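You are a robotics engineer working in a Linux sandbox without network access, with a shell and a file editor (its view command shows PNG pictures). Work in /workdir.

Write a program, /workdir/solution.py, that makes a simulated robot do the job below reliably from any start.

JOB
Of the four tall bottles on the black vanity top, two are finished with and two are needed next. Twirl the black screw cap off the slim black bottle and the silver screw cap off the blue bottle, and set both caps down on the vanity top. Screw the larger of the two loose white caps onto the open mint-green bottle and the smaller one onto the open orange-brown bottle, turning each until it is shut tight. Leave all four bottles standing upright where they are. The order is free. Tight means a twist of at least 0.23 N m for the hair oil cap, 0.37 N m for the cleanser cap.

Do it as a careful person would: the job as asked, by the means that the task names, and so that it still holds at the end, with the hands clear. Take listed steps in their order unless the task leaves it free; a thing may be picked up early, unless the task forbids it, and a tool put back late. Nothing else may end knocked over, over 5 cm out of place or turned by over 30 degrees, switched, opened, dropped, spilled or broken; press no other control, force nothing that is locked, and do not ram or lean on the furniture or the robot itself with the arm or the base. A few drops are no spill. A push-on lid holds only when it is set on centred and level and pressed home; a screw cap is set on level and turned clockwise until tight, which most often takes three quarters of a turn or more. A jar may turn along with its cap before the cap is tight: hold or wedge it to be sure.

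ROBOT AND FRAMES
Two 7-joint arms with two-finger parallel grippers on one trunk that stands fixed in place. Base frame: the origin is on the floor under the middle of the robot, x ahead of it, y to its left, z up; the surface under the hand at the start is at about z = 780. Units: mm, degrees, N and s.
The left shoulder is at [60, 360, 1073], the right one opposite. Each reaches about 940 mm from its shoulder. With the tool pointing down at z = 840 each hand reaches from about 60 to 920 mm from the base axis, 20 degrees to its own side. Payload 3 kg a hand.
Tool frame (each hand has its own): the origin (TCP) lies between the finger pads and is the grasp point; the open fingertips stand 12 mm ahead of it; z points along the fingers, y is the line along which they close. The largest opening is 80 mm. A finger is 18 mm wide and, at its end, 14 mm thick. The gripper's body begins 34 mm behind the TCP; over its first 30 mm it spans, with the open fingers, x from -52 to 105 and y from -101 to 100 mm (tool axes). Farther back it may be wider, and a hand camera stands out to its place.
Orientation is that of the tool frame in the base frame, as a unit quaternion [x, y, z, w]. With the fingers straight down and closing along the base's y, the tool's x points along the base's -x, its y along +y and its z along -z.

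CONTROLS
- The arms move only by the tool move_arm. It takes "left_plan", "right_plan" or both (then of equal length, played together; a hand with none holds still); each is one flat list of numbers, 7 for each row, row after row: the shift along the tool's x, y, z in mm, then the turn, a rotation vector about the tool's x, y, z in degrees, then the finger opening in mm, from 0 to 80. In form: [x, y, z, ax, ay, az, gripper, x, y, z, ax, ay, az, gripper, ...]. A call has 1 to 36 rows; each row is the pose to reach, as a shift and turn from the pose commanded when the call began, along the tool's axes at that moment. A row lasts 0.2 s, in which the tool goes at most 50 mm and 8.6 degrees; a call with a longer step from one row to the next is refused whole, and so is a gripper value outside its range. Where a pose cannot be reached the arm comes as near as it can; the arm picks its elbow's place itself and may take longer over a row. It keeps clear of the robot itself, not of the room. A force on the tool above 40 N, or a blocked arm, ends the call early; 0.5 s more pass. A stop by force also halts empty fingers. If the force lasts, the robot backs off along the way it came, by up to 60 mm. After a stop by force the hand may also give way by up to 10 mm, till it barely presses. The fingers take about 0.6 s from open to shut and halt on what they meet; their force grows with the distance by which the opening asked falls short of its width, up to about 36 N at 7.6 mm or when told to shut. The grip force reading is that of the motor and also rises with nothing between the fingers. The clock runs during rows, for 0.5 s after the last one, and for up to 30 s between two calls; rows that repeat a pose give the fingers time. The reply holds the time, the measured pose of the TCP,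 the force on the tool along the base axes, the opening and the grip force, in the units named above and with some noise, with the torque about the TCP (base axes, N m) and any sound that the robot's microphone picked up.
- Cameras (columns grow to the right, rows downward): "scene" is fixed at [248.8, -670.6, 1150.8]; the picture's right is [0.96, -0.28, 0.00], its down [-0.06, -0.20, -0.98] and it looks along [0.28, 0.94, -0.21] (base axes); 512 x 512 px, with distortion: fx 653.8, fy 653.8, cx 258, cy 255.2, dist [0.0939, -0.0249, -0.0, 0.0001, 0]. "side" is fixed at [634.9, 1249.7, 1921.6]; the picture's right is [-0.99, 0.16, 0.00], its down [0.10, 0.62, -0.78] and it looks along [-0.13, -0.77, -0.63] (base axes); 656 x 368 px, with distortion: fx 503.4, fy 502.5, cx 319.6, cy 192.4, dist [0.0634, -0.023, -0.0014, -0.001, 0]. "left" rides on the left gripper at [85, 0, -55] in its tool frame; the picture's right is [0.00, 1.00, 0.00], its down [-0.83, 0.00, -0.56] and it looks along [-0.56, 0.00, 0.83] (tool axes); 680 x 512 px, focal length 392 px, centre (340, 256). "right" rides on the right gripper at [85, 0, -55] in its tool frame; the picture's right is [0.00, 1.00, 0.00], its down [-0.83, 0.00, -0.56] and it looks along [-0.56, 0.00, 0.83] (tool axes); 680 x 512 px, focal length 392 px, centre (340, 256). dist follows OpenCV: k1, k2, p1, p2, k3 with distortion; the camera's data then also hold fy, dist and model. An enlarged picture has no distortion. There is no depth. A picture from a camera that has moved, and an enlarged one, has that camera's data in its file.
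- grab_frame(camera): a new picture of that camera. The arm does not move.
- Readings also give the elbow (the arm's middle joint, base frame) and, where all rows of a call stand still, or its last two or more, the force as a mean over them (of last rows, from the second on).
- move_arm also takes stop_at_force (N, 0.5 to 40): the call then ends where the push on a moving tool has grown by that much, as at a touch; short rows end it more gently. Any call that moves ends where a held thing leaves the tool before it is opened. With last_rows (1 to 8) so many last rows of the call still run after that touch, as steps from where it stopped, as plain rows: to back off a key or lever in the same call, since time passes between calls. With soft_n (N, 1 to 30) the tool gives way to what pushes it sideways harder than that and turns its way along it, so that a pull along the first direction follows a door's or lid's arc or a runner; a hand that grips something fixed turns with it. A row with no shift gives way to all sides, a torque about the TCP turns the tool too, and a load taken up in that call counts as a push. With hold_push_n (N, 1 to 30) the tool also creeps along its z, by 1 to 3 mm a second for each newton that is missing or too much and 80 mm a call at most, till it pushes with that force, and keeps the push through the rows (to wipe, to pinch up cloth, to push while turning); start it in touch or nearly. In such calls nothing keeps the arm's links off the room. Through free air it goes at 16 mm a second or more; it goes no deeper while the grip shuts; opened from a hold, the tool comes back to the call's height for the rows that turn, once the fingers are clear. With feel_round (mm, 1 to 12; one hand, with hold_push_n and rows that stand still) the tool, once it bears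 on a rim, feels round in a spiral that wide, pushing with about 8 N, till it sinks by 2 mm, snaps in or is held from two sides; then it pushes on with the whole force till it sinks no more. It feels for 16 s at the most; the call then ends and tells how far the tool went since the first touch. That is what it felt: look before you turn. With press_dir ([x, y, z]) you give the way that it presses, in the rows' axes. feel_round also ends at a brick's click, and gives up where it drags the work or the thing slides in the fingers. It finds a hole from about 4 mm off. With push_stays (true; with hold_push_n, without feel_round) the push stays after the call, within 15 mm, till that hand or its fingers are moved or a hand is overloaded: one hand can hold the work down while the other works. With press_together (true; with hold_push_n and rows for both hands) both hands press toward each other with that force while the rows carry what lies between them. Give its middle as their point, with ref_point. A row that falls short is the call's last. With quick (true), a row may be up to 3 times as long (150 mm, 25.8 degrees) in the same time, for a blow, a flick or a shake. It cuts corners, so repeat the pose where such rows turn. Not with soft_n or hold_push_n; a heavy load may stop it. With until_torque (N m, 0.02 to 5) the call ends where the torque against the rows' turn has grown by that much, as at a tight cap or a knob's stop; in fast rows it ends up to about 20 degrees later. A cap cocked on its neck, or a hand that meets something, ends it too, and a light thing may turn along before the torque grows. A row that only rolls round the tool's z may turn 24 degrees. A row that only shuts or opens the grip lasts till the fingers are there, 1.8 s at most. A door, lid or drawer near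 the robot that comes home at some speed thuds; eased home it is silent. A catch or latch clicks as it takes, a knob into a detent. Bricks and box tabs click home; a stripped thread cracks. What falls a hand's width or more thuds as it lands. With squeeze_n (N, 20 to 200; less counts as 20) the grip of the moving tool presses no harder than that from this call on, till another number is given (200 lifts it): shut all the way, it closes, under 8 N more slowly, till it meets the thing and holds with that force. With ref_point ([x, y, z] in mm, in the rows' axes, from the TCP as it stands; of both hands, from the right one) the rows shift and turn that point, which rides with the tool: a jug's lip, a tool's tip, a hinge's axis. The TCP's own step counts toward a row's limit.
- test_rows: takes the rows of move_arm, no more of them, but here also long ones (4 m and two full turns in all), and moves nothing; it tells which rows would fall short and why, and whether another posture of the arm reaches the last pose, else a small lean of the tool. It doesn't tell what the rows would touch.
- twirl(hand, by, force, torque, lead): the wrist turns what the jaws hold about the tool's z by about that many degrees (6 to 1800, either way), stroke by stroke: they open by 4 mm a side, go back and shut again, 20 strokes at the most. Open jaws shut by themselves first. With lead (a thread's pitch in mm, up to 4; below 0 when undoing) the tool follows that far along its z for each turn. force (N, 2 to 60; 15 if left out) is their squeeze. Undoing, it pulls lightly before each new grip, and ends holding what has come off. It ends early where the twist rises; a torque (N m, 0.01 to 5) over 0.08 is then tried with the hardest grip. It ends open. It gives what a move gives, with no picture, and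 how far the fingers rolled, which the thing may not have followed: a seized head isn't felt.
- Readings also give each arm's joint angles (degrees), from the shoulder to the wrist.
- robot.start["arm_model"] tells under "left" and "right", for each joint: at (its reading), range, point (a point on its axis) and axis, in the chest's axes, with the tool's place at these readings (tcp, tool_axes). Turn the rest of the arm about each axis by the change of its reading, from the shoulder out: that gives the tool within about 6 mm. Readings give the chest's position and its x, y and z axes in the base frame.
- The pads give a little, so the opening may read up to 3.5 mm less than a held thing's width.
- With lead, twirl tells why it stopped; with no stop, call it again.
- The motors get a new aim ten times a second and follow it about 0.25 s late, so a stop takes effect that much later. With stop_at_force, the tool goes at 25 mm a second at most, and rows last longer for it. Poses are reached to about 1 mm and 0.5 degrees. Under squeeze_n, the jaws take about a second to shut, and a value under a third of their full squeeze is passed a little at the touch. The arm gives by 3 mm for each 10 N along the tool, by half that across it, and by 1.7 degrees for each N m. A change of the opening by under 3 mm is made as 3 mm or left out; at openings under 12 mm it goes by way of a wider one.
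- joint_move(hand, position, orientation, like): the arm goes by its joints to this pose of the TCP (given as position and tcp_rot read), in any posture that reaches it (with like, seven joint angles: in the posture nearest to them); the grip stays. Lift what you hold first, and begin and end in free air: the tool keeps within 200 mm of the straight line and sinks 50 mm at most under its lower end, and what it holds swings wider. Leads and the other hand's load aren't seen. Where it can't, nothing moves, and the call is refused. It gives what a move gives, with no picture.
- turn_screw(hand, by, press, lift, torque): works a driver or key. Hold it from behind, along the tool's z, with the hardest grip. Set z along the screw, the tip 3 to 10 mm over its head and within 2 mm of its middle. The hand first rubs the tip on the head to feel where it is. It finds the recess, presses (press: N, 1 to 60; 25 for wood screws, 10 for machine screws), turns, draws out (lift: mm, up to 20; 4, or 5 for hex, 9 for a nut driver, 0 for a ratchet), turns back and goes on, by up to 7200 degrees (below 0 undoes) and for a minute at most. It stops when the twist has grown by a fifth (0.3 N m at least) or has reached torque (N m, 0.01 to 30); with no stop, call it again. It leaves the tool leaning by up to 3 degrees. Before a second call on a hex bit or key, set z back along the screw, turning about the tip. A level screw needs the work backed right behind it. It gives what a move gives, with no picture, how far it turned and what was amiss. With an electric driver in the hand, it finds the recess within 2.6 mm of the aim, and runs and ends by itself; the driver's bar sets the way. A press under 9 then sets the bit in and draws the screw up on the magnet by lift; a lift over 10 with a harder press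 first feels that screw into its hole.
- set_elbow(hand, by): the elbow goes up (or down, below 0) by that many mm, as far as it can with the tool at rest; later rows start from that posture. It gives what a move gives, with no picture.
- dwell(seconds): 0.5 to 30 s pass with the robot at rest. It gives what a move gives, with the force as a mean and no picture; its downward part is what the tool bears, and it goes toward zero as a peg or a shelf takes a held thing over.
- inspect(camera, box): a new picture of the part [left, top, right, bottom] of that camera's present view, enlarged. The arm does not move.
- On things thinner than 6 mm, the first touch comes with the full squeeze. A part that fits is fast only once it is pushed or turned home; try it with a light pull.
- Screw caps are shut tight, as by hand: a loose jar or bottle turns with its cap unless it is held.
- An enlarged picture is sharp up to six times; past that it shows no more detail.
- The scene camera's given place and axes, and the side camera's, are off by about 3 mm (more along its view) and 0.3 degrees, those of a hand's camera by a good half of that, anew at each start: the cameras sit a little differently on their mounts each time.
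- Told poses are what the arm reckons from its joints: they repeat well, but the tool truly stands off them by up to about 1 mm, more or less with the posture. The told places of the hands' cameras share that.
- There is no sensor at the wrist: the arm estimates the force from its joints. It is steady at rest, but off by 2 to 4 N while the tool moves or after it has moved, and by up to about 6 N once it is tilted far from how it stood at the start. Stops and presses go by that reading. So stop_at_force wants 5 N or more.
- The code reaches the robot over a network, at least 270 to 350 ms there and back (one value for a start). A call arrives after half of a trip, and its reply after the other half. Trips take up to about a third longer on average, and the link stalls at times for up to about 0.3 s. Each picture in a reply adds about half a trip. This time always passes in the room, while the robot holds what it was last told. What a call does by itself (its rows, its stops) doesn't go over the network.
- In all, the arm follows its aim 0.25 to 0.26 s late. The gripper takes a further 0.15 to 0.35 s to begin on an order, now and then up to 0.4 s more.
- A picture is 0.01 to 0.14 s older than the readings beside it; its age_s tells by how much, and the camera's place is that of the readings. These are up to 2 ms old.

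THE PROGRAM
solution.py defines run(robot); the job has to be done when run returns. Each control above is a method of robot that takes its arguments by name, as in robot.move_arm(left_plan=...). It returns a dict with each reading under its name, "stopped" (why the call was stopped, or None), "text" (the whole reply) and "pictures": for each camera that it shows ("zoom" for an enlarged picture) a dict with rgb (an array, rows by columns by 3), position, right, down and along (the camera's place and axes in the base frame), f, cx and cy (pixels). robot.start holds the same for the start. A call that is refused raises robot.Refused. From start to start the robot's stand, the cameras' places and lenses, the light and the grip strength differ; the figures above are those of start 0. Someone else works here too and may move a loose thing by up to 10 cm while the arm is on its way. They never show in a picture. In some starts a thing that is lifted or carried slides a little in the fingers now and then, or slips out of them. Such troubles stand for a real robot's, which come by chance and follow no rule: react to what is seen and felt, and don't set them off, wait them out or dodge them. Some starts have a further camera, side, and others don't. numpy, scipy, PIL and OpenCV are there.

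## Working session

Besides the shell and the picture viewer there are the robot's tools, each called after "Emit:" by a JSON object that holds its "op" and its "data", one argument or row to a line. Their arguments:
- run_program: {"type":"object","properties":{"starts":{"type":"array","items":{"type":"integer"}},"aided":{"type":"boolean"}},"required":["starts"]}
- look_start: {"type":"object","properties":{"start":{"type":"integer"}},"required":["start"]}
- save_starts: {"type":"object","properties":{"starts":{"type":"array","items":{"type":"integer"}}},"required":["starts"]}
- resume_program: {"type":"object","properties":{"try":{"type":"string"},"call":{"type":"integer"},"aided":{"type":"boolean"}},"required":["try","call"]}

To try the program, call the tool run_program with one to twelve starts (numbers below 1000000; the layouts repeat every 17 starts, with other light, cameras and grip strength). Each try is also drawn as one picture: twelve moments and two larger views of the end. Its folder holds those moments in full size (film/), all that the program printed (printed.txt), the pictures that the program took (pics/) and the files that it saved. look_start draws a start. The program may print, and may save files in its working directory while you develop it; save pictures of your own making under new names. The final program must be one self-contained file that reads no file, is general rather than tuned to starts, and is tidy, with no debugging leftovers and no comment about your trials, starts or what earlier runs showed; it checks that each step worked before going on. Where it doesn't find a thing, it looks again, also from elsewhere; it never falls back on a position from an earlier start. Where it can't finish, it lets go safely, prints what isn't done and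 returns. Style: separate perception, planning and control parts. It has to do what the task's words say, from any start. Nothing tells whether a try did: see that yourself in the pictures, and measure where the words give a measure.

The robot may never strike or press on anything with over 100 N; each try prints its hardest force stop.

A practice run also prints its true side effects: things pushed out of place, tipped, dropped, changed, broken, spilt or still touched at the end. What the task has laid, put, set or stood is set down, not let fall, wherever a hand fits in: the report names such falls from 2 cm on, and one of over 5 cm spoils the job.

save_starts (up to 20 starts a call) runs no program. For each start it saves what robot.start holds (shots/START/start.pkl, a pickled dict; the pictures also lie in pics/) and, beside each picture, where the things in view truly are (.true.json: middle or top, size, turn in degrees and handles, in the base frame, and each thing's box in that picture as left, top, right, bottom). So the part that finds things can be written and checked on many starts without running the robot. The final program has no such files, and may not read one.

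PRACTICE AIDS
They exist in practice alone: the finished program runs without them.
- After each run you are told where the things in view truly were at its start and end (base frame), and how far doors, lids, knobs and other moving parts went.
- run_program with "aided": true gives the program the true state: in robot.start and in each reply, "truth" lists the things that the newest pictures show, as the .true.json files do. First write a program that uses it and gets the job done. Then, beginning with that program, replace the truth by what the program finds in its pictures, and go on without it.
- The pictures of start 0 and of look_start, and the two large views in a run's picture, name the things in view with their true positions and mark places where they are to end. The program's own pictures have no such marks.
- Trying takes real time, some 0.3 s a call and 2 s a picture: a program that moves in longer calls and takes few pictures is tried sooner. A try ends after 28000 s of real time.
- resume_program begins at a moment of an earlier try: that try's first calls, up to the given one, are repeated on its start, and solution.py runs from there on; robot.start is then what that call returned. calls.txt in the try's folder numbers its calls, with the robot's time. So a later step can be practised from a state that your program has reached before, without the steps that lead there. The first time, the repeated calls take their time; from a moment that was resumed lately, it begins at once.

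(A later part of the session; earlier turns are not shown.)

Emit:
{"op": "run_program", "data": {
  "starts": [20401,31512,42623,53734,64845,75956,87067,98178,209289,320390,431402,542513]
}}

```text
start 20401: the program ran to its end; ended at 516 s after 215 calls; force stops 0; side effects: none; picture: runs/030_start20401/film.png
truly, at the start (base frame, mm): styling gel bottle middle [625.0, 113.0, 861.0], turned -95.0 degrees; toner bottle middle [615.0, -17.0, 851.0], turned -95.0 degrees; cleanser bottle middle [604.0, -146.0, 863.0], turned -95.0 degrees; hair oil bottle middle [594.0, -276.0, 856.0], turned -95.0 degrees; powder brush middle [881.0, 265.0, 1232.0], turned -95.0 degrees; styling gel cap middle [625.0, 113.0, 932.0], turned -95.0 degrees; brush holder middle [896.0, 298.0, 1183.0], turned -95.0 degrees; blush brush middle [907.0, 284.0, 1228.0], turned -95.0 degrees; eyeshadow brush middle [886.0, 337.0, 1238.0], turned -95.0 degrees; brow pencil cap middle [889.0, 327.0, 1063.0], turned -95.0 degrees; trinket box lid middle [894.0, 284.0, 1029.0], turned to -0.0 degrees (shut 0.0, open 95.0); lip gloss cap middle [907.0, 333.0, 1069.0], turned -95.0 degrees; trinket box middle [894.0, 284.0, 996.0], turned -95.0 degrees; toner cap middle [615.0, -17.0, 914.0], turned -95.0 degrees; rose perfume bottle middle [914.0, 407.0, 1182.0], turned -95.0 degrees; lip gloss middle [909.0, 348.0, 1024.0], turned -95.0 degrees
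truly, at the end (base frame, mm): styling gel bottle middle [625.0, 112.0, 861.0], turned -95.0 degrees; toner bottle middle [615.0, -17.0, 851.0], turned -95.0 degrees; cleanser bottle middle [605.0, -146.0, 863.0], turned -95.0 degrees; hair oil bottle middle [594.0, -276.0, 856.0], turned -95.0 degrees; hair oil cap middle [594.0, -276.0, 924.0], turned 168.0 degrees; cleanser cap middle [605.0, -146.0, 937.0], turned 155.0 degrees; liner brush middle [862.0, 335.0, 1223.0], turned -95.0 degrees; buffing brush middle [859.0, 298.0, 1224.0], turned -95.0 degrees; brow pencil cap middle [889.0, 327.0, 1063.0], turned -95.0 degrees; black perfume bottle middle [867.0, 466.0, 1177.0], turned -95.0 degrees; brush holder middle [896.0, 298.0, 1183.0], turned -95.0 degrees; eye pencil middle [877.0, 409.0, 1026.0], turned -95.0 degrees; eyeshadow brush middle [886.0, 337.0, 1238.0], turned -95.0 degrees; eye pencil cap middle [880.0, 445.0, 1073.0], turned -95.0 degrees; potted succulent middle [774.0, -475.0, 880.0], turned -95.0 degrees; styling gel cap middle [540.0, 120.0, 797.0], turned -126.0 degrees
truly, parts that move: trinket box lid turns from 0 (shut) to 95 (open) degrees: -0 at the start, -0 to -0 on the way, -0 at the end; claw clip jaw turns from 0 (shut) to 38 (open) degrees: -0 at the start, -0 to -0 on the way, -0 at the end; sectioning clip jaw turns from 0 (shut) to 13 (open) degrees: -0 at the start, -0 to -0 on the way, -0 at the end; mirror dimmer key slides from 0 (shut) to 2 (open) mm: -0 at the start, -0 to -0 on the way, -0 at the end; mirror power key slides from 0 (shut) to 2 (open) mm: -0 at the start, -0 to -0 on the way, -0 at the end; mirror colour key slides from 0 (shut) to 2 (open) mm: -0 at the start, -0 to -0 on the way, -0 at the end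; wide vanity drawer slides from 0 (shut) to 281 (open) mm: 24 at the start, 24 to 24 on the way, 24 at the end; end vanity drawer slides from 0 (shut) to 281 (open) mm: 0 at the start, 0 to 0 on the way, 0 at the end
The large white cap bore a twist of 0.59 N m.
The small white cap bore a twist of 0.47 N m.
Done: two bottles uncapped, two shut tight.

start 31512: the program ran to its end; ended at 518 s after 223 calls; force stops 0; side effects: none; picture: runs/030_start31512/film.png
truly, at the start (base frame, mm): styling gel bottle middle [594.0, 182.0, 861.0], turned -89.0 degrees; toner bottle middle [595.0, 52.0, 851.0], turned -89.0 degrees; cleanser bottle middle [597.0, -78.0, 863.0], turned -89.0 degrees; hair oil bottle middle [599.0, -208.0, 856.0], turned -89.0 degrees; styling gel cap middle [594.0, 182.0, 932.0], turned -89.0 degrees; toner cap middle [595.0, 52.0, 914.0], turned -89.0 degrees; buffing brush middle [809.0, 388.0, 1224.0], turned -89.0 degrees; powder brush middle [834.0, 357.0, 1232.0], turned -89.0 degrees; liner brush middle [809.0, 425.0, 1223.0], turned -89.0 degrees; brush holder middle [846.0, 391.0, 1183.0], turned -89.0 degrees; trinket box lid middle [846.0, 377.0, 1029.0], turned to -0.0 degrees (shut 0.0, open 95.0); brow pencil cap middle [836.0, 419.0, 1063.0], turned -89.0 degrees; blush brush middle [858.0, 378.0, 1228.0], turned -89.0 degrees; eyeshadow brush middle [833.0, 429.0, 1238.0], turned -89.0 degrees; trinket box middle [846.0, 377.0, 996.0], turned -89.0 degrees; hair oil cap middle [509.0, -210.0, 793.0], turned -89.0 degrees
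truly, at the end (base frame, mm): styling gel bottle middle [594.0, 181.0, 861.0], turned -89.0 degrees; toner bottle middle [596.0, 51.0, 851.0], turned -88.0 degrees; cleanser bottle middle [597.0, -78.0, 863.0], turned -90.0 degrees; hair oil bottle middle [599.0, -208.0, 856.0], turned -89.0 degrees; hair oil cap middle [599.0, -208.0, 924.0], turned 174.0 degrees; buffing brush middle [809.0, 388.0, 1224.0], turned -89.0 degrees; cleanser cap middle [597.0, -78.0, 937.0], turned 171.0 degrees; liner brush middle [809.0, 425.0, 1223.0], turned -89.0 degrees; brush holder middle [846.0, 391.0, 1183.0], turned -89.0 degrees; brow pencil cap middle [836.0, 419.0, 1063.0], turned -89.0 degrees; powder brush middle [834.0, 357.0, 1232.0], turned -89.0 degrees; trinket box lid middle [846.0, 377.0, 1029.0], turned to -0.0 degrees (shut 0.0, open 95.0); eyeshadow brush middle [833.0, 429.0, 1238.0], turned -89.0 degrees; lip gloss cap middle [854.0, 427.0, 1069.0], turned -89.0 degrees; blush brush middle [858.0, 378.0, 1228.0], turned -89.0 degrees; trinket box middle [846.0, 377.0, 996.0], turned -89.0 degrees
truly, parts that move: trinket box lid turns from 0 (shut) to 95 (open) degrees: -0 at the start, -0 to -0 on the way, -0 at the end; claw clip jaw turns from 0 (shut) to 38 (open) degrees: -0 at the start, -0 to -0 on the way, -0 at the end; mirror power key slides from 0 (shut) to 2 (open) mm: -0 at the start, -0 to -0 on the way, -0 at the end; mirror dimmer key slides from 0 (shut) to 2 (open) mm: -0 at the start, -0 to -0 on the way, -0 at the end; mirror colour key slides from 0 (shut) to 2 (open) mm: -0 at the start, -0 to -0 on the way, -0 at the end; wide vanity drawer slides from 0 (shut) to 281 (open) mm: 24 at the start, 24 to 24 on the way, 24 at the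 end; end vanity drawer slides from 0 (shut) to 281 (open) mm: 0 at the start, 0 to 0 on the way, 0 at the end; contour palette lid turns from 0 (shut) to 130 (open) degrees: -0 at the start, -0 to -0 on the way, -0 at the end
The large white cap bore a twist of 0.53 N m.
The small white cap bore a twist of 0.36 N m.
Done: two bottles uncapped, two shut tight.

start 42623: the program ran to its end; ended at 547 s after 246 calls; force stops 0; side effects: none; picture: runs/030_start42623/film.png
truly, at the start (base frame, mm): styling gel bottle middle [587.0, 209.0, 861.0], turned -85.0 degrees; toner bottle middle [599.0, 79.0, 851.0], turned -85.0 degrees; cleanser bottle middle [610.0, -50.0, 863.0], turned -85.0 degrees; hair oil bottle middle [621.0, -180.0, 856.0], turned -85.0 degrees; styling gel cap middle [587.0, 209.0, 932.0], turned -85.0 degrees; toner cap middle [599.0, 79.0, 914.0], turned -85.0 degrees; hair oil cap middle [532.0, -189.0, 793.0], turned -85.0 degrees; powder brush middle [814.0, 401.0, 1232.0], turned -85.0 degrees; buffing brush middle [787.0, 430.0, 1224.0], turned -85.0 degrees; potted succulent middle [831.0, -346.0, 880.0], turned -85.0 degrees; liner brush middle [784.0, 468.0, 1223.0], turned -85.0 degrees; brush holder middle [823.0, 436.0, 1183.0], turned -85.0 degrees; lily hair clip middle [859.0, -513.0, 1042.0], turned -128.0 degrees; blush brush middle [836.0, 424.0, 1228.0], turned -85.0 degrees; dahlia hair clip middle [487.0, -491.0, 796.0], turned -128.0 degrees; claw clip jaw middle [893.0, -467.0, 1020.0], turned to -0.0 degrees (shut 0.0, open 38.0)
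truly, at the end (base frame, mm): styling gel bottle middle [587.0, 210.0, 861.0], turned -85.0 degrees; toner bottle middle [597.0, 80.0, 851.0], turned -84.0 degrees; cleanser bottle middle [610.0, -50.0, 863.0], turned -86.0 degrees; hair oil bottle middle [621.0, -180.0, 856.0], turned -85.0 degrees; hair oil cap middle [621.0, -180.0, 924.0], turned 160.0 degrees; buffing brush middle [787.0, 430.0, 1224.0], turned -85.0 degrees; liner brush middle [784.0, 468.0, 1223.0], turned -85.0 degrees; brush holder middle [823.0, 436.0, 1183.0], turned -85.0 degrees; powder brush middle [814.0, 401.0, 1232.0], turned -85.0 degrees; brow pencil cap middle [812.0, 464.0, 1063.0], turned -85.0 degrees; trinket box lid middle [824.0, 422.0, 1029.0], turned to -0.0 degrees (shut 0.0, open 95.0); cleanser cap middle [610.0, -50.0, 937.0], turned 164.0 degrees; blush brush middle [836.0, 424.0, 1228.0], turned -85.0 degrees; lip gloss cap middle [829.0, 473.0, 1069.0], turned -85.0 degrees; trinket box middle [824.0, 422.0, 996.0], turned -85.0 degrees; styling gel cap middle [501.0, 201.0, 797.0], turned -149.0 degrees
truly, parts that move: claw clip jaw turns from 0 (shut) to 38 (open) degrees: -0 at the start, -0 to -0 on the way, -0 at the end; mirror dimmer key slides from 0 (shut) to 2 (open) mm: -0 at the start, -0 to -0 on the way, -0 at the end; mirror power key slides from 0 (shut) to 2 (open) mm: -0 at the start, -0 to -0 on the way, -0 at the end; mirror colour key slides from 0 (shut) to 2 (open) mm: -0 at the start, -0 to -0 on the way, -0 at the end; wide vanity drawer slides from 0 (shut) to 281 (open) mm: 24 at the start, 24 to 24 on the way, 24 at the end; contour palette lid turns from 0 (shut) to 130 (open) degrees: -0 at the start, -0 to -0 on the way, -0 at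 the end; end vanity drawer slides from 0 (shut) to 281 (open) mm: 0 at the start, 0 to 0 on the way, 0 at the end; trinket box lid turns from 0 (shut) to 95 (open) degrees: -0 at the start, -0 to -0 on the way, -0 at the end
The large white cap bore a twist of 0.54 N m.
The small white cap bore a twist of 0.40 N m.
Done: two bottles uncapped, two shut tight.

start 53734: the program ran to its end; ended at 564 s after 251 calls; force stops 0; side effects: none; picture: runs/030_start53734/film.png
truly, at the start (base frame, mm): styling gel bottle middle [586.0, 263.0, 861.0], turned -85.0 degrees; toner bottle middle [598.0, 134.0, 851.0], turned -85.0 degrees; cleanser bottle middle [610.0, 5.0, 863.0], turned -85.0 degrees; hair oil bottle middle [622.0, -125.0, 856.0], turned -85.0 degrees; styling gel cap middle [586.0, 263.0, 932.0], turned -85.0 degrees; toner cap middle [598.0, 134.0, 914.0], turned -85.0 degrees; hair oil cap middle [533.0, -134.0, 793.0], turned -85.0 degrees; potted succulent middle [834.0, -290.0, 880.0], turned -85.0 degrees; cleanser cap middle [521.0, -5.0, 799.0], turned -85.0 degrees; cherry lip oil cap middle [862.0, -144.0, 848.0], turned -85.0 degrees; lemon lip oil cap middle [868.0, -184.0, 847.0], turned -85.0 degrees; coral lip oil cap middle [878.0, -125.0, 861.0], turned -85.0 degrees; cherry lip oil bottle middle [862.0, -144.0, 825.0], turned -85.0 degrees; rose hair clip middle [867.0, -440.0, 1163.0], turned -128.0 degrees; lemon lip oil bottle middle [868.0, -184.0, 825.0], turned -85.0 degrees; lily hair clip middle [840.0, -481.0, 1095.0], turned -128.0 degrees
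truly, at the end (base frame, mm): styling gel bottle middle [586.0, 264.0, 861.0], turned -85.0 degrees; toner bottle middle [597.0, 135.0, 851.0], turned -85.0 degrees; cleanser bottle middle [610.0, 5.0, 863.0], turned -85.0 degrees; hair oil bottle middle [622.0, -125.0, 856.0], turned -85.0 degrees; hair oil cap middle [622.0, -125.0, 924.0], turned 159.0 degrees; buffing brush middle [784.0, 486.0, 1224.0], turned -85.0 degrees; styling gel cap middle [496.0, 255.0, 797.0], turned -123.0 degrees; powder brush middle [811.0, 458.0, 1232.0], turned -85.0 degrees; dahlia hair clip middle [790.0, -538.0, 1074.0], turned -128.0 degrees; brush holder middle [820.0, 493.0, 1183.0], turned -85.0 degrees; dahlia hair clip middle [490.0, -437.0, 796.0], turned -128.0 degrees; trinket box lid middle [821.0, 479.0, 1029.0], turned to -0.0 degrees (shut 0.0, open 95.0); lily hair clip middle [840.0, -481.0, 1095.0], turned -128.0 degrees; rose hair clip middle [867.0, -440.0, 1163.0], turned -128.0 degrees; blush brush middle [833.0, 480.0, 1228.0], turned -85.0 degrees; claw clip middle [740.0, -605.0, 1120.0], turned -128.0 degrees
truly, parts that move: wide vanity drawer slides from 0 (shut) to 281 (open) mm: 24 at the start, 24 to 24 on the way, 24 at the end; mirror power key slides from 0 (shut) to 2 (open) mm: -0 at the start, -0 to -0 on the way, -0 at the end; mirror dimmer key slides from 0 (shut) to 2 (open) mm: -0 at the start, -0 to -0 on the way, -0 at the end; mirror colour key slides from 0 (shut) to 2 (open) mm: -0 at the start, -0 to -0 on the way, -0 at the end; contour palette lid turns from 0 (shut) to 130 (open) degrees: -0 at the start, -0 to -0 on the way, -0 at the end; end vanity drawer slides from 0 (shut) to 281 (open) mm: 0 at the start, 0 to 0 on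 the way, 0 at the end; lash case lid turns from 0 (shut) to 100 (open) degrees: -0 at the start, -0 to -0 on the way, -0 at the end; trinket box lid turns from 0 (shut) to 95 (open) degrees: -0 at the start, -0 to -0 on the way, -0 at the end
The large white cap bore a twist of 0.50 N m.
The small white cap bore a twist of 0.37 N m.
Done: two bottles uncapped, two shut tight.

start 64845: the program ran to its end; ended at 537 s after 242 calls; force stops 0; side effects: none; picture: runs/030_start64845/film.png
truly, at the start (base frame, mm): styling gel bottle middle [624.0, 184.0, 861.0], turned -86.0 degrees; toner bottle middle [633.0, 55.0, 851.0], turned -86.0 degrees; cleanser bottle middle [641.0, -75.0, 863.0], turned -86.0 degrees; hair oil bottle middle [650.0, -205.0, 856.0], turned -86.0 degrees; styling gel cap middle [624.0, 184.0, 932.0], turned -86.0 degrees; toner cap middle [633.0, 55.0, 914.0], turned -86.0 degrees; buffing brush middle [829.0, 402.0, 1224.0], turned -86.0 degrees; trinket box lid middle [866.0, 393.0, 1029.0], turned to -0.0 degrees (shut 0.0, open 95.0); brow pencil cap middle [854.0, 434.0, 1063.0], turned -86.0 degrees; powder brush middle [855.0, 372.0, 1232.0], turned -86.0 degrees; brush holder middle [865.0, 407.0, 1183.0], turned -86.0 degrees; trinket box middle [866.0, 393.0, 996.0], turned -86.0 degrees; serum cap middle [833.0, 369.0, 906.0], turned -86.0 degrees; hair oil cap middle [560.0, -212.0, 793.0], turned -86.0 degrees; lip gloss cap middle [872.0, 443.0, 1069.0], turned -86.0 degrees; blush brush middle [878.0, 394.0, 1228.0], turned -86.0 degrees
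truly, at the end (base frame, mm): styling gel bottle middle [624.0, 185.0, 861.0], turned -86.0 degrees; toner bottle middle [632.0, 54.0, 851.0], turned -86.0 degrees; cleanser bottle middle [640.0, -75.0, 863.0], turned -87.0 degrees; hair oil bottle middle [650.0, -204.0, 856.0], turned -87.0 degrees; hair oil cap middle [650.0, -204.0, 924.0], turned 161.0 degrees; cleanser cap middle [640.0, -75.0, 937.0], turned 163.0 degrees; buffing brush middle [829.0, 402.0, 1224.0], turned -86.0 degrees; brow pencil cap middle [854.0, 434.0, 1063.0], turned -86.0 degrees; styling gel cap middle [538.0, 180.0, 797.0], turned -126.0 degrees; brush holder middle [865.0, 407.0, 1183.0], turned -86.0 degrees; powder brush middle [855.0, 372.0, 1232.0], turned -86.0 degrees; trinket box lid middle [866.0, 393.0, 1029.0], turned to -0.0 degrees (shut 0.0, open 95.0); eyeshadow brush middle [851.0, 444.0, 1238.0], turned -86.0 degrees; lip gloss cap middle [872.0, 443.0, 1069.0], turned -86.0 degrees; eye pencil middle [831.0, 514.0, 1026.0], turned -86.0 degrees; trinket box middle [866.0, 393.0, 996.0], turned -86.0 degrees
truly, parts that move: trinket box lid turns from 0 (shut) to 95 (open) degrees: -0 at the start, -0 to -0 on the way, -0 at the end; mirror dimmer key slides from 0 (shut) to 2 (open) mm: -0 at the start, -0 to -0 on the way, -0 at the end; mirror power key slides from 0 (shut) to 2 (open) mm: -0 at the start, -0 to -0 on the way, -0 at the end; mirror colour key slides from 0 (shut) to 2 (open) mm: -0 at the start, -0 to -0 on the way, -0 at the end; wide vanity drawer slides from 0 (shut) to 281 (open) mm: 24 at the start, 24 to 24 on the way, 24 at the end; contour palette lid turns from 0 (shut) to 130 (open) degrees: -0 at the start, -0 to -0 on the way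, -0 at the end; end vanity drawer slides from 0 (shut) to 281 (open) mm: 0 at the start, 0 to 0 on the way, 0 at the end; lash case lid turns from 0 (shut) to 100 (open) degrees: -0 at the start, -0 to -0 on the way, -0 at the end
The large white cap bore a twist of 0.51 N m.
The small white cap bore a twist of 0.38 N m.
Done: two bottles uncapped, two shut tight.

start 75956: the program ran to its end; ended at 546 s after 243 calls; force stops 0; side effects: none; picture: runs/030_start75956/film.png
truly, at the start (base frame, mm): styling gel bottle middle [556.0, 278.0, 861.0], turned -85.0 degrees; toner bottle middle [569.0, 148.0, 851.0], turned -85.0 degrees; cleanser bottle middle [581.0, 19.0, 863.0], turned -85.0 degrees; hair oil bottle middle [594.0, -111.0, 856.0], turned -85.0 degrees; styling gel cap middle [556.0, 278.0, 932.0], turned -85.0 degrees; potted succulent middle [805.0, -276.0, 880.0], turned -85.0 degrees; trinket box lid middle [792.0, 493.0, 1029.0], turned to -0.0 degrees (shut 0.0, open 95.0); brow pencil cap middle [779.0, 534.0, 1063.0], turned -84.0 degrees; rose hair clip middle [838.0, -425.0, 1163.0], turned -128.0 degrees; brush holder middle [791.0, 507.0, 1183.0], turned -85.0 degrees; toner cap middle [569.0, 148.0, 914.0], turned -85.0 degrees; lily hair clip middle [834.0, -442.0, 1042.0], turned -128.0 degrees; mini claw clip middle [845.0, -431.0, 1088.0], turned -128.0 degrees; trinket box middle [792.0, 493.0, 996.0], turned -85.0 degrees; powder brush middle [782.0, 472.0, 1232.0], turned -84.0 degrees; mini claw clip middle [873.0, -394.0, 1118.0], turned -128.0 degrees
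truly, at the end (base frame, mm): styling gel bottle middle [557.0, 277.0, 861.0], turned -84.0 degrees; toner bottle middle [571.0, 148.0, 851.0], turned -83.0 degrees; cleanser bottle middle [582.0, 19.0, 863.0], turned -86.0 degrees; hair oil bottle middle [594.0, -110.0, 856.0], turned -85.0 degrees; hair oil cap middle [594.0, -110.0, 924.0], turned 162.0 degrees; dahlia hair clip middle [762.0, -524.0, 1074.0], turned -128.0 degrees; powder brush middle [782.0, 472.0, 1232.0], turned -84.0 degrees; lily hair clip middle [812.0, -466.0, 1095.0], turned -128.0 degrees; lily hair clip middle [743.0, -554.0, 1193.0], turned -128.0 degrees; rose hair clip middle [838.0, -425.0, 1163.0], turned -128.0 degrees; brush holder middle [791.0, 507.0, 1183.0], turned -85.0 degrees; mini claw clip middle [799.0, -490.0, 1177.0], turned -128.0 degrees; claw clip jaw middle [721.0, -586.0, 1139.0], turned to -0.0 degrees (shut 0.0, open 38.0); trinket box lid middle [792.0, 493.0, 1029.0], turned to -0.0 degrees (shut 0.0, open 95.0); claw clip middle [712.0, -591.0, 1120.0], turned -128.0 degrees; styling gel cap middle [470.0, 269.0, 797.0], turned -150.0 degrees
truly, parts that move: trinket box lid turns from 0 (shut) to 95 (open) degrees: -0 at the start, -0 to -0 on the way, -0 at the end; claw clip jaw turns from 0 (shut) to 38 (open) degrees: -0 at the start, -0 to -0 on the way, -0 at the end; claw clip jaw turns from 0 (shut) to 38 (open) degrees: -0 at the start, -0 to -0 on the way, -0 at the end; claw clip jaw turns from 0 (shut) to 38 (open) degrees: -0 at the start, -0 to -0 on the way, -0 at the end; mirror power key slides from 0 (shut) to 2 (open) mm: -0 at the start, -0 to -0 on the way, -0 at the end; mirror dimmer key slides from 0 (shut) to 2 (open) mm: -0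 at the start, -0 to -0 on the way, -0 at the end; mirror colour key slides from 0 (shut) to 2 (open) mm: -0 at the start, -0 to -0 on the way, -0 at the end; wide vanity drawer slides from 0 (shut) to 281 (open) mm: 24 at the start, 24 to 24 on the way, 24 at the end
The large white cap bore a twist of 0.54 N m.
The small white cap bore a twist of 0.35 N m.
Done: two bottles uncapped, two shut tight.

start 87067: the program ran to its end; ended at 533 s after 231 calls; force stops 0; side effects: none; picture: runs/030_start87067/film.png
truly, at the start (base frame, mm): styling gel bottle middle [639.0, 124.0, 861.0], turned -92.0 degrees; toner bottle middle [635.0, -6.0, 851.0], turned -92.0 degrees; cleanser bottle middle [632.0, -136.0, 863.0], turned -92.0 degrees; hair oil bottle middle [629.0, -266.0, 856.0], turned -92.0 degrees; styling gel cap middle [639.0, 124.0, 932.0], turned -92.0 degrees; toner cap middle [635.0, -6.0, 914.0], turned -92.0 degrees; hair oil cap middle [539.0, -264.0, 793.0], turned -92.0 degrees; cleanser cap middle [542.0, -134.0, 799.0], turned -92.0 degrees; buffing brush middle [863.0, 322.0, 1224.0], turned -92.0 degrees; powder brush middle [886.0, 290.0, 1232.0], turned -91.0 degrees; liner brush middle [864.0, 359.0, 1223.0], turned -92.0 degrees; brush holder middle [899.0, 323.0, 1183.0], turned -92.0 degrees; glass plate middle [671.0, -77.0, 782.0], turned -90.0 degrees; trinket box lid middle [899.0, 309.0, 1029.0], turned to -0.0 degrees (shut 0.0, open 95.0); brow pencil cap middle [891.0, 352.0, 1063.0], turned -92.0 degrees; blush brush middle [911.0, 310.0, 1228.0], turned -92.0 degrees
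truly, at the end (base frame, mm): styling gel bottle middle [639.0, 124.0, 861.0], turned -91.0 degrees; toner bottle middle [636.0, -6.0, 851.0], turned -91.0 degrees; cleanser bottle middle [632.0, -136.0, 863.0], turned -92.0 degrees; hair oil bottle middle [629.0, -266.0, 856.0], turned -92.0 degrees; hair oil cap middle [629.0, -266.0, 924.0], turned 154.0 degrees; cleanser cap middle [632.0, -136.0, 937.0], turned 22.0 degrees; buffing brush middle [863.0, 322.0, 1224.0], turned -92.0 degrees; liner brush middle [864.0, 359.0, 1223.0], turned -92.0 degrees; brow pencil cap middle [891.0, 352.0, 1063.0], turned -92.0 degrees; brush holder middle [899.0, 323.0, 1183.0], turned -92.0 degrees; black perfume bottle middle [862.0, 489.0, 1177.0], turned -92.0 degrees; eyeshadow brush middle [888.0, 361.0, 1238.0], turned -92.0 degrees; styling gel cap middle [554.0, 125.0, 797.0], turned -122.0 degrees; eye pencil cap middle [876.0, 469.0, 1073.0], turned -92.0 degrees; powder brush middle [886.0, 290.0, 1232.0], turned -91.0 degrees; trinket box lid middle [899.0, 309.0, 1029.0], turned to -0.0 degrees (shut 0.0, open 95.0)
truly, parts that move: trinket box lid turns from 0 (shut) to 95 (open) degrees: -0 at the start, -0 to -0 on the way, -0 at the end; claw clip jaw turns from 0 (shut) to 38 (open) degrees: -0 at the start, -0 to -0 on the way, -0 at the end; mirror power key slides from 0 (shut) to 2 (open) mm: -0 at the start, -0 to -0 on the way, -0 at the end; mirror dimmer key slides from 0 (shut) to 2 (open) mm: -0 at the start, -0 to -0 on the way, -0 at the end; mirror colour key slides from 0 (shut) to 2 (open) mm: -0 at the start, -0 to -0 on the way, -0 at the end; wide vanity drawer slides from 0 (shut) to 281 (open) mm: 24 at the start, 24 to 24 on the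 way, 24 at the end; contour palette lid turns from 0 (shut) to 130 (open) degrees: -0 at the start, -0 to -0 on the way, -0 at the end; end vanity drawer slides from 0 (shut) to 281 (open) mm: 0 at the start, 0 to 0 on the way, 0 at the end
The large white cap bore a twist of 0.55 N m.
The small white cap bore a twist of 0.46 N m.
Done: two bottles uncapped, two shut tight.

start 98178: the program ran to its end; ended at 563 s after 248 calls; force stops 0; side effects: none; picture: runs/030_start98178/film.png
truly, at the start (base frame, mm): styling gel bottle middle [596.0, 167.0, 861.0], turned -96.0 degrees; toner bottle middle [583.0, 37.0, 851.0], turned -96.0 degrees; cleanser bottle middle [569.0, -92.0, 863.0], turned -96.0 degrees; hair oil bottle middle [556.0, -221.0, 856.0], turned -96.0 degrees; styling gel cap middle [596.0, 167.0, 932.0], turned -96.0 degrees; toner cap middle [583.0, 37.0, 914.0], turned -96.0 degrees; potted succulent middle [730.0, -425.0, 880.0], turned -96.0 degrees; mini claw clip middle [774.0, -556.0, 1050.0], turned -139.0 degrees; claw clip jaw middle [768.0, -555.0, 1020.0], turned to -0.0 degrees (shut 0.0, open 38.0); claw clip middle [771.0, -543.0, 997.0], turned -139.0 degrees; lemon lip oil cap middle [785.0, -328.0, 847.0], turned -96.0 degrees; cherry lip oil cap middle [787.0, -287.0, 848.0], turned -96.0 degrees; coral lip oil cap middle [806.0, -271.0, 861.0], turned -96.0 degrees; glass plate middle [612.0, -36.0, 782.0], turned -94.0 degrees; trinket box lid middle [870.0, 331.0, 1029.0], turned to -0.0 degrees (shut 0.0, open 95.0); buffing brush middle [835.0, 346.0, 1224.0], turned -96.0 degrees
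truly, at the end (base frame, mm): styling gel bottle middle [597.0, 167.0, 861.0], turned -96.0 degrees; toner bottle middle [583.0, 37.0, 851.0], turned -96.0 degrees; cleanser bottle middle [569.0, -92.0, 863.0], turned -97.0 degrees; hair oil bottle middle [556.0, -221.0, 856.0], turned -96.0 degrees; hair oil cap middle [556.0, -221.0, 924.0], turned 153.0 degrees; cleanser cap middle [569.0, -92.0, 937.0], turned 165.0 degrees; potted succulent middle [730.0, -425.0, 880.0], turned -96.0 degrees; brow pencil cap middle [865.0, 374.0, 1063.0], turned -96.0 degrees; claw clip jaw middle [768.0, -555.0, 1020.0], turned to -0.0 degrees (shut 0.0, open 38.0); styling gel cap middle [514.0, 176.0, 797.0], turned -138.0 degrees; trinket box lid middle [870.0, 331.0, 1029.0], turned to -0.0 degrees (shut 0.0, open 95.0); claw clip middle [771.0, -543.0, 997.0], turned -139.0 degrees; mini claw clip middle [711.0, -608.0, 998.0], turned -139.0 degrees; eye pencil middle [856.0, 456.0, 1026.0], turned -96.0 degrees; trinket box middle [870.0, 331.0, 996.0], turned -96.0 degrees; serum cap middle [833.0, 313.0, 906.0], turned -96.0 degrees
truly, parts that move: claw clip jaw turns from 0 (shut) to 38 (open) degrees: -0 at the start, -0 to -0 on the way, -0 at the end; trinket box lid turns from 0 (shut) to 95 (open) degrees: -0 at the start, -0 to -0 on the way, -0 at the end; mirror dimmer key slides from 0 (shut) to 2 (open) mm: -0 at the start, -0 to -0 on the way, -0 at the end; mirror power key slides from 0 (shut) to 2 (open) mm: -0 at the start, -0 to -0 on the way, -0 at the end; mirror colour key slides from 0 (shut) to 2 (open) mm: -0 at the start, -0 to -0 on the way, -0 at the end; wide vanity drawer slides from 0 (shut) to 281 (open) mm: 24 at the start, 24 to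 24 on the way, 24 at the end; contour palette lid turns from 0 (shut) to 130 (open) degrees: -0 at the start, -0 to -0 on the way, -0 at the end; end vanity drawer slides from 0 (shut) to 281 (open) mm: 0 at the start, 0 to 0 on the way, 0 at the end
The large white cap bore a twist of 0.52 N m.
The small white cap bore a twist of 0.40 N m.
Done: two bottles uncapped, two shut tight.

start 209289: the program ran to its end; ended at 581 s after 263 calls; force stops 0; side effects: none; picture: runs/030_start209289/film.png
truly, at the start (base frame, mm): styling gel bottle middle [615.0, 113.0, 861.0], turned -97.0 degrees; toner bottle middle [600.0, -16.0, 851.0], turned -97.0 degrees; cleanser bottle middle [585.0, -146.0, 863.0], turned -97.0 degrees; hair oil bottle middle [570.0, -275.0, 856.0], turned -97.0 degrees; styling gel cap middle [615.0, 113.0, 932.0], turned -97.0 degrees; toner cap middle [600.0, -16.0, 914.0], turned -97.0 degrees; hair oil cap middle [480.0, -265.0, 793.0], turned -97.0 degrees; cleanser cap middle [495.0, -136.0, 799.0], turned -97.0 degrees; potted succulent middle [742.0, -480.0, 880.0], turned -97.0 degrees; glass plate middle [629.0, -90.0, 782.0], turned -95.0 degrees; dahlia hair clip middle [375.0, -552.0, 796.0], turned -140.0 degrees; cherry lip oil cap middle [800.0, -343.0, 848.0], turned -97.0 degrees; end vanity drawer middle [545.0, -297.0, 682.0], slid to 0.0 (shut 0.0, open 281.0); buffing brush middle [856.0, 289.0, 1224.0], turned -97.0 degrees; powder brush middle [876.0, 255.0, 1232.0], turned -97.0 degrees; lemon lip oil cap middle [798.0, -384.0, 847.0], turned -97.0 degrees
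truly, at the end (base frame, mm): styling gel bottle middle [615.0, 112.0, 861.0], turned -97.0 degrees; toner bottle middle [602.0, -18.0, 851.0], turned -95.0 degrees; cleanser bottle middle [587.0, -145.0, 863.0], turned -100.0 degrees; hair oil bottle middle [570.0, -275.0, 856.0], turned -96.0 degrees; hair oil cap middle [570.0, -275.0, 924.0], turned 152.0 degrees; cleanser cap middle [587.0, -145.0, 937.0], turned 149.0 degrees; liner brush middle [860.0, 326.0, 1223.0], turned -97.0 degrees; buffing brush middle [856.0, 289.0, 1224.0], turned -97.0 degrees; potted succulent middle [742.0, -480.0, 880.0], turned -97.0 degrees; brow pencil cap middle [886.0, 317.0, 1063.0], turned -97.0 degrees; brush holder middle [892.0, 288.0, 1183.0], turned -97.0 degrees; black perfume bottle middle [870.0, 456.0, 1177.0], turned -97.0 degrees; eyeshadow brush middle [885.0, 327.0, 1238.0], turned -97.0 degrees; eye pencil middle [878.0, 399.0, 1026.0], turned -97.0 degrees; eye pencil cap middle [882.0, 435.0, 1073.0], turned -97.0 degrees; styling gel cap middle [527.0, 123.0, 797.0], turned -162.0 degrees
truly, parts that move: end vanity drawer slides from 0 (shut) to 281 (open) mm: 0 at the start, 0 to 0 on the way, 0 at the end; trinket box lid turns from 0 (shut) to 95 (open) degrees: -0 at the start, -0 to -0 on the way, -0 at the end; claw clip jaw turns from 0 (shut) to 38 (open) degrees: -0 at the start, -0 to -0 on the way, -0 at the end; mirror dimmer key slides from 0 (shut) to 2 (open) mm: -0 at the start, -0 to -0 on the way, -0 at the end; mirror power key slides from 0 (shut) to 2 (open) mm: -0 at the start, -0 to -0 on the way, -0 at the end; mirror colour key slides from 0 (shut) to 2 (open) mm: -0 at the start, -0 to -0 on the way, -0 at the end; wide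 vanity drawer slides from 0 (shut) to 281 (open) mm: 24 at the start, 24 to 24 on the way, 24 at the end; contour palette lid turns from 0 (shut) to 130 (open) degrees: -0 at the start, -0 to -0 on the way, -0 at the end
The large white cap bore a twist of 0.48 N m.
The small white cap bore a twist of 0.36 N m.
Done: two bottles uncapped, two shut tight.

start 320390: the program ran to its end; ended at 556 s after 252 calls; force stops 0; side effects: none; picture: runs/030_start320390/film.png
truly, at the start (base frame, mm): styling gel bottle middle [637.0, 189.0, 861.0], turned -91.0 degrees; toner bottle middle [635.0, 59.0, 851.0], turned -91.0 degrees; cleanser bottle middle [633.0, -71.0, 863.0], turned -91.0 degrees; hair oil bottle middle [630.0, -201.0, 856.0], turned -91.0 degrees; styling gel cap middle [637.0, 189.0, 932.0], turned -91.0 degrees; toner cap middle [635.0, 59.0, 914.0], turned -91.0 degrees; trinket box lid middle [896.0, 376.0, 1029.0], turned to -0.0 degrees (shut 0.0, open 95.0); hair oil cap middle [540.0, -201.0, 793.0], turned -91.0 degrees; brow pencil cap middle [887.0, 418.0, 1063.0], turned -91.0 degrees; trinket box middle [896.0, 376.0, 996.0], turned -91.0 degrees; lip gloss cap middle [906.0, 426.0, 1069.0], turned -91.0 degrees; cleanser cap middle [543.0, -71.0, 799.0], turned -91.0 degrees; serum cap middle [860.0, 355.0, 906.0], turned -91.0 degrees; cuticle oil cap middle [885.0, 253.0, 864.0], turned -91.0 degrees; eye pencil middle [871.0, 499.0, 1026.0], turned -91.0 degrees; rose hair clip middle [837.0, -542.0, 1163.0], turned -134.0 degrees
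truly, at the end (base frame, mm): styling gel bottle middle [637.0, 189.0, 861.0], turned -91.0 degrees; toner bottle middle [635.0, 59.0, 851.0], turned -90.0 degrees; cleanser bottle middle [632.0, -71.0, 863.0], turned -91.0 degrees; hair oil bottle middle [630.0, -201.0, 856.0], turned -91.0 degrees; hair oil cap middle [630.0, -201.0, 924.0], turned 160.0 degrees; cleanser cap middle [632.0, -71.0, 937.0], turned 158.0 degrees; styling gel cap middle [547.0, 190.0, 797.0], turned -130.0 degrees; dahlia hair clip middle [463.0, -496.0, 796.0], turned -134.0 degrees; rose hair clip middle [837.0, -542.0, 1163.0], turned -134.0 degrees; lily hair clip middle [807.0, -579.0, 1095.0], turned -134.0 degrees; brow pencil cap middle [887.0, 418.0, 1063.0], turned -91.0 degrees; dahlia hair clip middle [750.0, -631.0, 1074.0], turned -134.0 degrees; trinket box lid middle [896.0, 376.0, 1029.0], turned to -0.0 degrees (shut 0.0, open 95.0); potted succulent middle [822.0, -389.0, 880.0], turned -91.0 degrees; mini claw clip middle [791.0, -601.0, 1177.0], turned -134.0 degrees; lily hair clip middle [831.0, -557.0, 1042.0], turned -134.0 degrees
truly, parts that move: trinket box lid turns from 0 (shut) to 95 (open) degrees: -0 at the start, -0 to -0 on the way, -0 at the end; claw clip jaw turns from 0 (shut) to 38 (open) degrees: -0 at the start, -0 to -0 on the way, -0 at the end; claw clip jaw turns from 0 (shut) to 38 (open) degrees: -0 at the start, -0 to -0 on the way, -0 at the end; claw clip jaw turns from 0 (shut) to 38 (open) degrees: -0 at the start, -0 to -0 on the way, -0 at the end; mirror power key slides from 0 (shut) to 2 (open) mm: -0 at the start, -0 to -0 on the way, -0 at the end; mirror dimmer key slides from 0 (shut) to 2 (open) mm: -0 at the start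, -0 to -0 on the way, -0 at the end; mirror colour key slides from 0 (shut) to 2 (open) mm: -0 at the start, -0 to -0 on the way, -0 at the end; wide vanity drawer slides from 0 (shut) to 281 (open) mm: 24 at the start, 24 to 24 on the way, 24 at the end
The large white cap bore a twist of 0.49 N m.
The small white cap bore a twist of 0.35 N m.
Done: two bottles uncapped, two shut tight.

start 431402: the program ran to its end; ended at 544 s after 235 calls; force stops 0; side effects: none; picture: runs/030_start431402/film.png
truly, at the start (base frame, mm): styling gel bottle middle [639.0, 124.0, 861.0], turned -92.0 degrees; toner bottle middle [635.0, -6.0, 851.0], turned -92.0 degrees; cleanser bottle middle [632.0, -136.0, 863.0], turned -92.0 degrees; hair oil bottle middle [629.0, -266.0, 856.0], turned -92.0 degrees; styling gel cap middle [639.0, 124.0, 932.0], turned -92.0 degrees; toner cap middle [635.0, -6.0, 914.0], turned -92.0 degrees; trinket box lid middle [899.0, 309.0, 1029.0], turned to -0.0 degrees (shut 0.0, open 95.0); serum cap middle [863.0, 289.0, 906.0], turned -92.0 degrees; rose hair clip middle [833.0, -608.0, 1163.0], turned -135.0 degrees; brow pencil cap middle [891.0, 352.0, 1063.0], turned -92.0 degrees; buffing brush middle [863.0, 322.0, 1224.0], turned -92.0 degrees; trinket box middle [899.0, 309.0, 996.0], turned -92.0 degrees; lily hair clip middle [802.0, -645.0, 1095.0], turned -135.0 degrees; dahlia hair clip middle [745.0, -696.0, 1074.0], turned -135.0 degrees; mini claw clip middle [785.0, -667.0, 1177.0], turned -135.0 degrees; liner brush middle [864.0, 359.0, 1223.0], turned -92.0 degrees
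truly, at the end (base frame, mm): styling gel bottle middle [639.0, 124.0, 861.0], turned -92.0 degrees; toner bottle middle [635.0, -6.0, 851.0], turned -92.0 degrees; cleanser bottle middle [632.0, -136.0, 863.0], turned -92.0 degrees; hair oil bottle middle [629.0, -265.0, 856.0], turned -92.0 degrees; hair oil cap middle [629.0, -265.0, 924.0], turned 154.0 degrees; cleanser cap middle [632.0, -136.0, 937.0], turned 158.0 degrees; buffing brush middle [863.0, 322.0, 1224.0], turned -92.0 degrees; liner brush middle [864.0, 359.0, 1223.0], turned -92.0 degrees; brow pencil cap middle [891.0, 352.0, 1063.0], turned -92.0 degrees; brush holder middle [899.0, 323.0, 1183.0], turned -92.0 degrees; black perfume bottle middle [862.0, 489.0, 1177.0], turned -92.0 degrees; styling gel cap middle [546.0, 127.0, 797.0], turned -123.0 degrees; eyeshadow brush middle [888.0, 361.0, 1238.0], turned -92.0 degrees; eye pencil cap middle [876.0, 469.0, 1073.0], turned -92.0 degrees; powder brush middle [886.0, 290.0, 1232.0], turned -91.0 degrees; trinket box lid middle [899.0, 309.0, 1029.0], turned to -0.0 degrees (shut 0.0, open 95.0)
truly, parts that move: trinket box lid turns from 0 (shut) to 95 (open) degrees: -0 at the start, -0 to -0 on the way, -0 at the end; claw clip jaw turns from 0 (shut) to 38 (open) degrees: -0 at the start, -0 to -0 on the way, -0 at the end; mirror power key slides from 0 (shut) to 2 (open) mm: -0 at the start, -0 to -0 on the way, -0 at the end; mirror dimmer key slides from 0 (shut) to 2 (open) mm: -0 at the start, -0 to -0 on the way, -0 at the end; mirror colour key slides from 0 (shut) to 2 (open) mm: -0 at the start, -0 to -0 on the way, -0 at the end; wide vanity drawer slides from 0 (shut) to 281 (open) mm: 24 at the start, 24 to 24 on the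 way, 24 at the end; contour palette lid turns from 0 (shut) to 130 (open) degrees: -0 at the start, -0 to -0 on the way, -0 at the end; end vanity drawer slides from 0 (shut) to 281 (open) mm: 0 at the start, 0 to 0 on the way, 0 at the end
Looking again: there is no room to take the large white cap.
The large white cap bore a twist of 0.54 N m.
The small white cap bore a twist of 0.45 N m.
Done: two bottles uncapped, two shut tight.

start 542513: the program ran to its end; ended at 606 s after 296 calls; force stops 1, the hardest at 40 N; side effects: none; picture: runs/030_start542513/film.png
truly, at the start (base frame, mm): styling gel bottle middle [552.0, 285.0, 861.0], turned -85.0 degrees; toner bottle middle [564.0, 155.0, 851.0], turned -85.0 degrees; cleanser bottle middle [576.0, 26.0, 863.0], turned -85.0 degrees; hair oil bottle middle [588.0, -103.0, 856.0], turned -85.0 degrees; styling gel cap middle [552.0, 285.0, 932.0], turned -85.0 degrees; powder brush middle [778.0, 478.0, 1232.0], turned -85.0 degrees; buffing brush middle [751.0, 507.0, 1224.0], turned -85.0 degrees; toner cap middle [564.0, 155.0, 914.0], turned -85.0 degrees; brush holder middle [787.0, 513.0, 1183.0], turned -85.0 degrees; liner brush middle [748.0, 545.0, 1223.0], turned -85.0 degrees; blush brush middle [801.0, 501.0, 1228.0], turned -85.0 degrees; eyeshadow brush middle [772.0, 550.0, 1238.0], turned -85.0 degrees; trinket box lid middle [789.0, 500.0, 1029.0], turned to -0.0 degrees (shut 0.0, open 95.0); brow pencil cap middle [776.0, 541.0, 1063.0], turned -85.0 degrees; contour brush middle [824.0, 511.0, 1236.0], turned -85.0 degrees; brow brush middle [796.0, 550.0, 1224.0], turned -85.0 degrees
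truly, at the end (base frame, mm): styling gel bottle middle [552.0, 285.0, 861.0], turned -85.0 degrees; toner bottle middle [566.0, 155.0, 851.0], turned -84.0 degrees; cleanser bottle middle [576.0, 26.0, 863.0], turned -86.0 degrees; hair oil bottle middle [588.0, -103.0, 856.0], turned -85.0 degrees; hair oil cap middle [588.0, -103.0, 924.0], turned 164.0 degrees; dahlia hair clip middle [754.0, -517.0, 1074.0], turned -128.0 degrees; lily hair clip middle [735.0, -548.0, 1193.0], turned -128.0 degrees; lily hair clip middle [805.0, -460.0, 1095.0], turned -128.0 degrees; buffing brush middle [751.0, 507.0, 1224.0], turned -85.0 degrees; mini claw clip middle [791.0, -484.0, 1177.0], turned -128.0 degrees; rose hair clip middle [831.0, -419.0, 1163.0], turned -128.0 degrees; claw clip jaw middle [714.0, -580.0, 1139.0], turned to -0.0 degrees (shut 0.0, open 38.0); powder brush middle [778.0, 478.0, 1232.0], turned -85.0 degrees; claw clip middle [704.0, -584.0, 1120.0], turned -128.0 degrees; claw clip middle [747.0, -526.0, 1241.0], turned -128.0 degrees; liner brush middle [748.0, 545.0, 1223.0], turned -85.0 degrees
truly, parts that move: trinket box lid turns from 0 (shut) to 95 (open) degrees: -0 at the start, -0 to -0 on the way, -0 at the end; claw clip jaw turns from 0 (shut) to 38 (open) degrees: -0 at the start, -0 to -0 on the way, -0 at the end; claw clip jaw turns from 0 (shut) to 38 (open) degrees: -0 at the start, -0 to -0 on the way, -0 at the end; claw clip jaw turns from 0 (shut) to 38 (open) degrees: -0 at the start, -0 to -0 on the way, -0 at the end; mirror power key slides from 0 (shut) to 2 (open) mm: -0 at the start, -0 to -0 on the way, -0 at the end; mirror dimmer key slides from 0 (shut) to 2 (open) mm: -0 at the start, -0 to -0 on the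 way, -0 at the end; mirror colour key slides from 0 (shut) to 2 (open) mm: -0 at the start, -0 to -0 on the way, -0 at the end; end vanity drawer slides from 0 (shut) to 281 (open) mm: 0 at the start, 0 to 0 on the way, 0 at the end
The large white cap bore a twist of 0.51 N m.
The small white cap bore a twist of 0.33 N m.
Done: two bottles uncapped, two shut tight.
```

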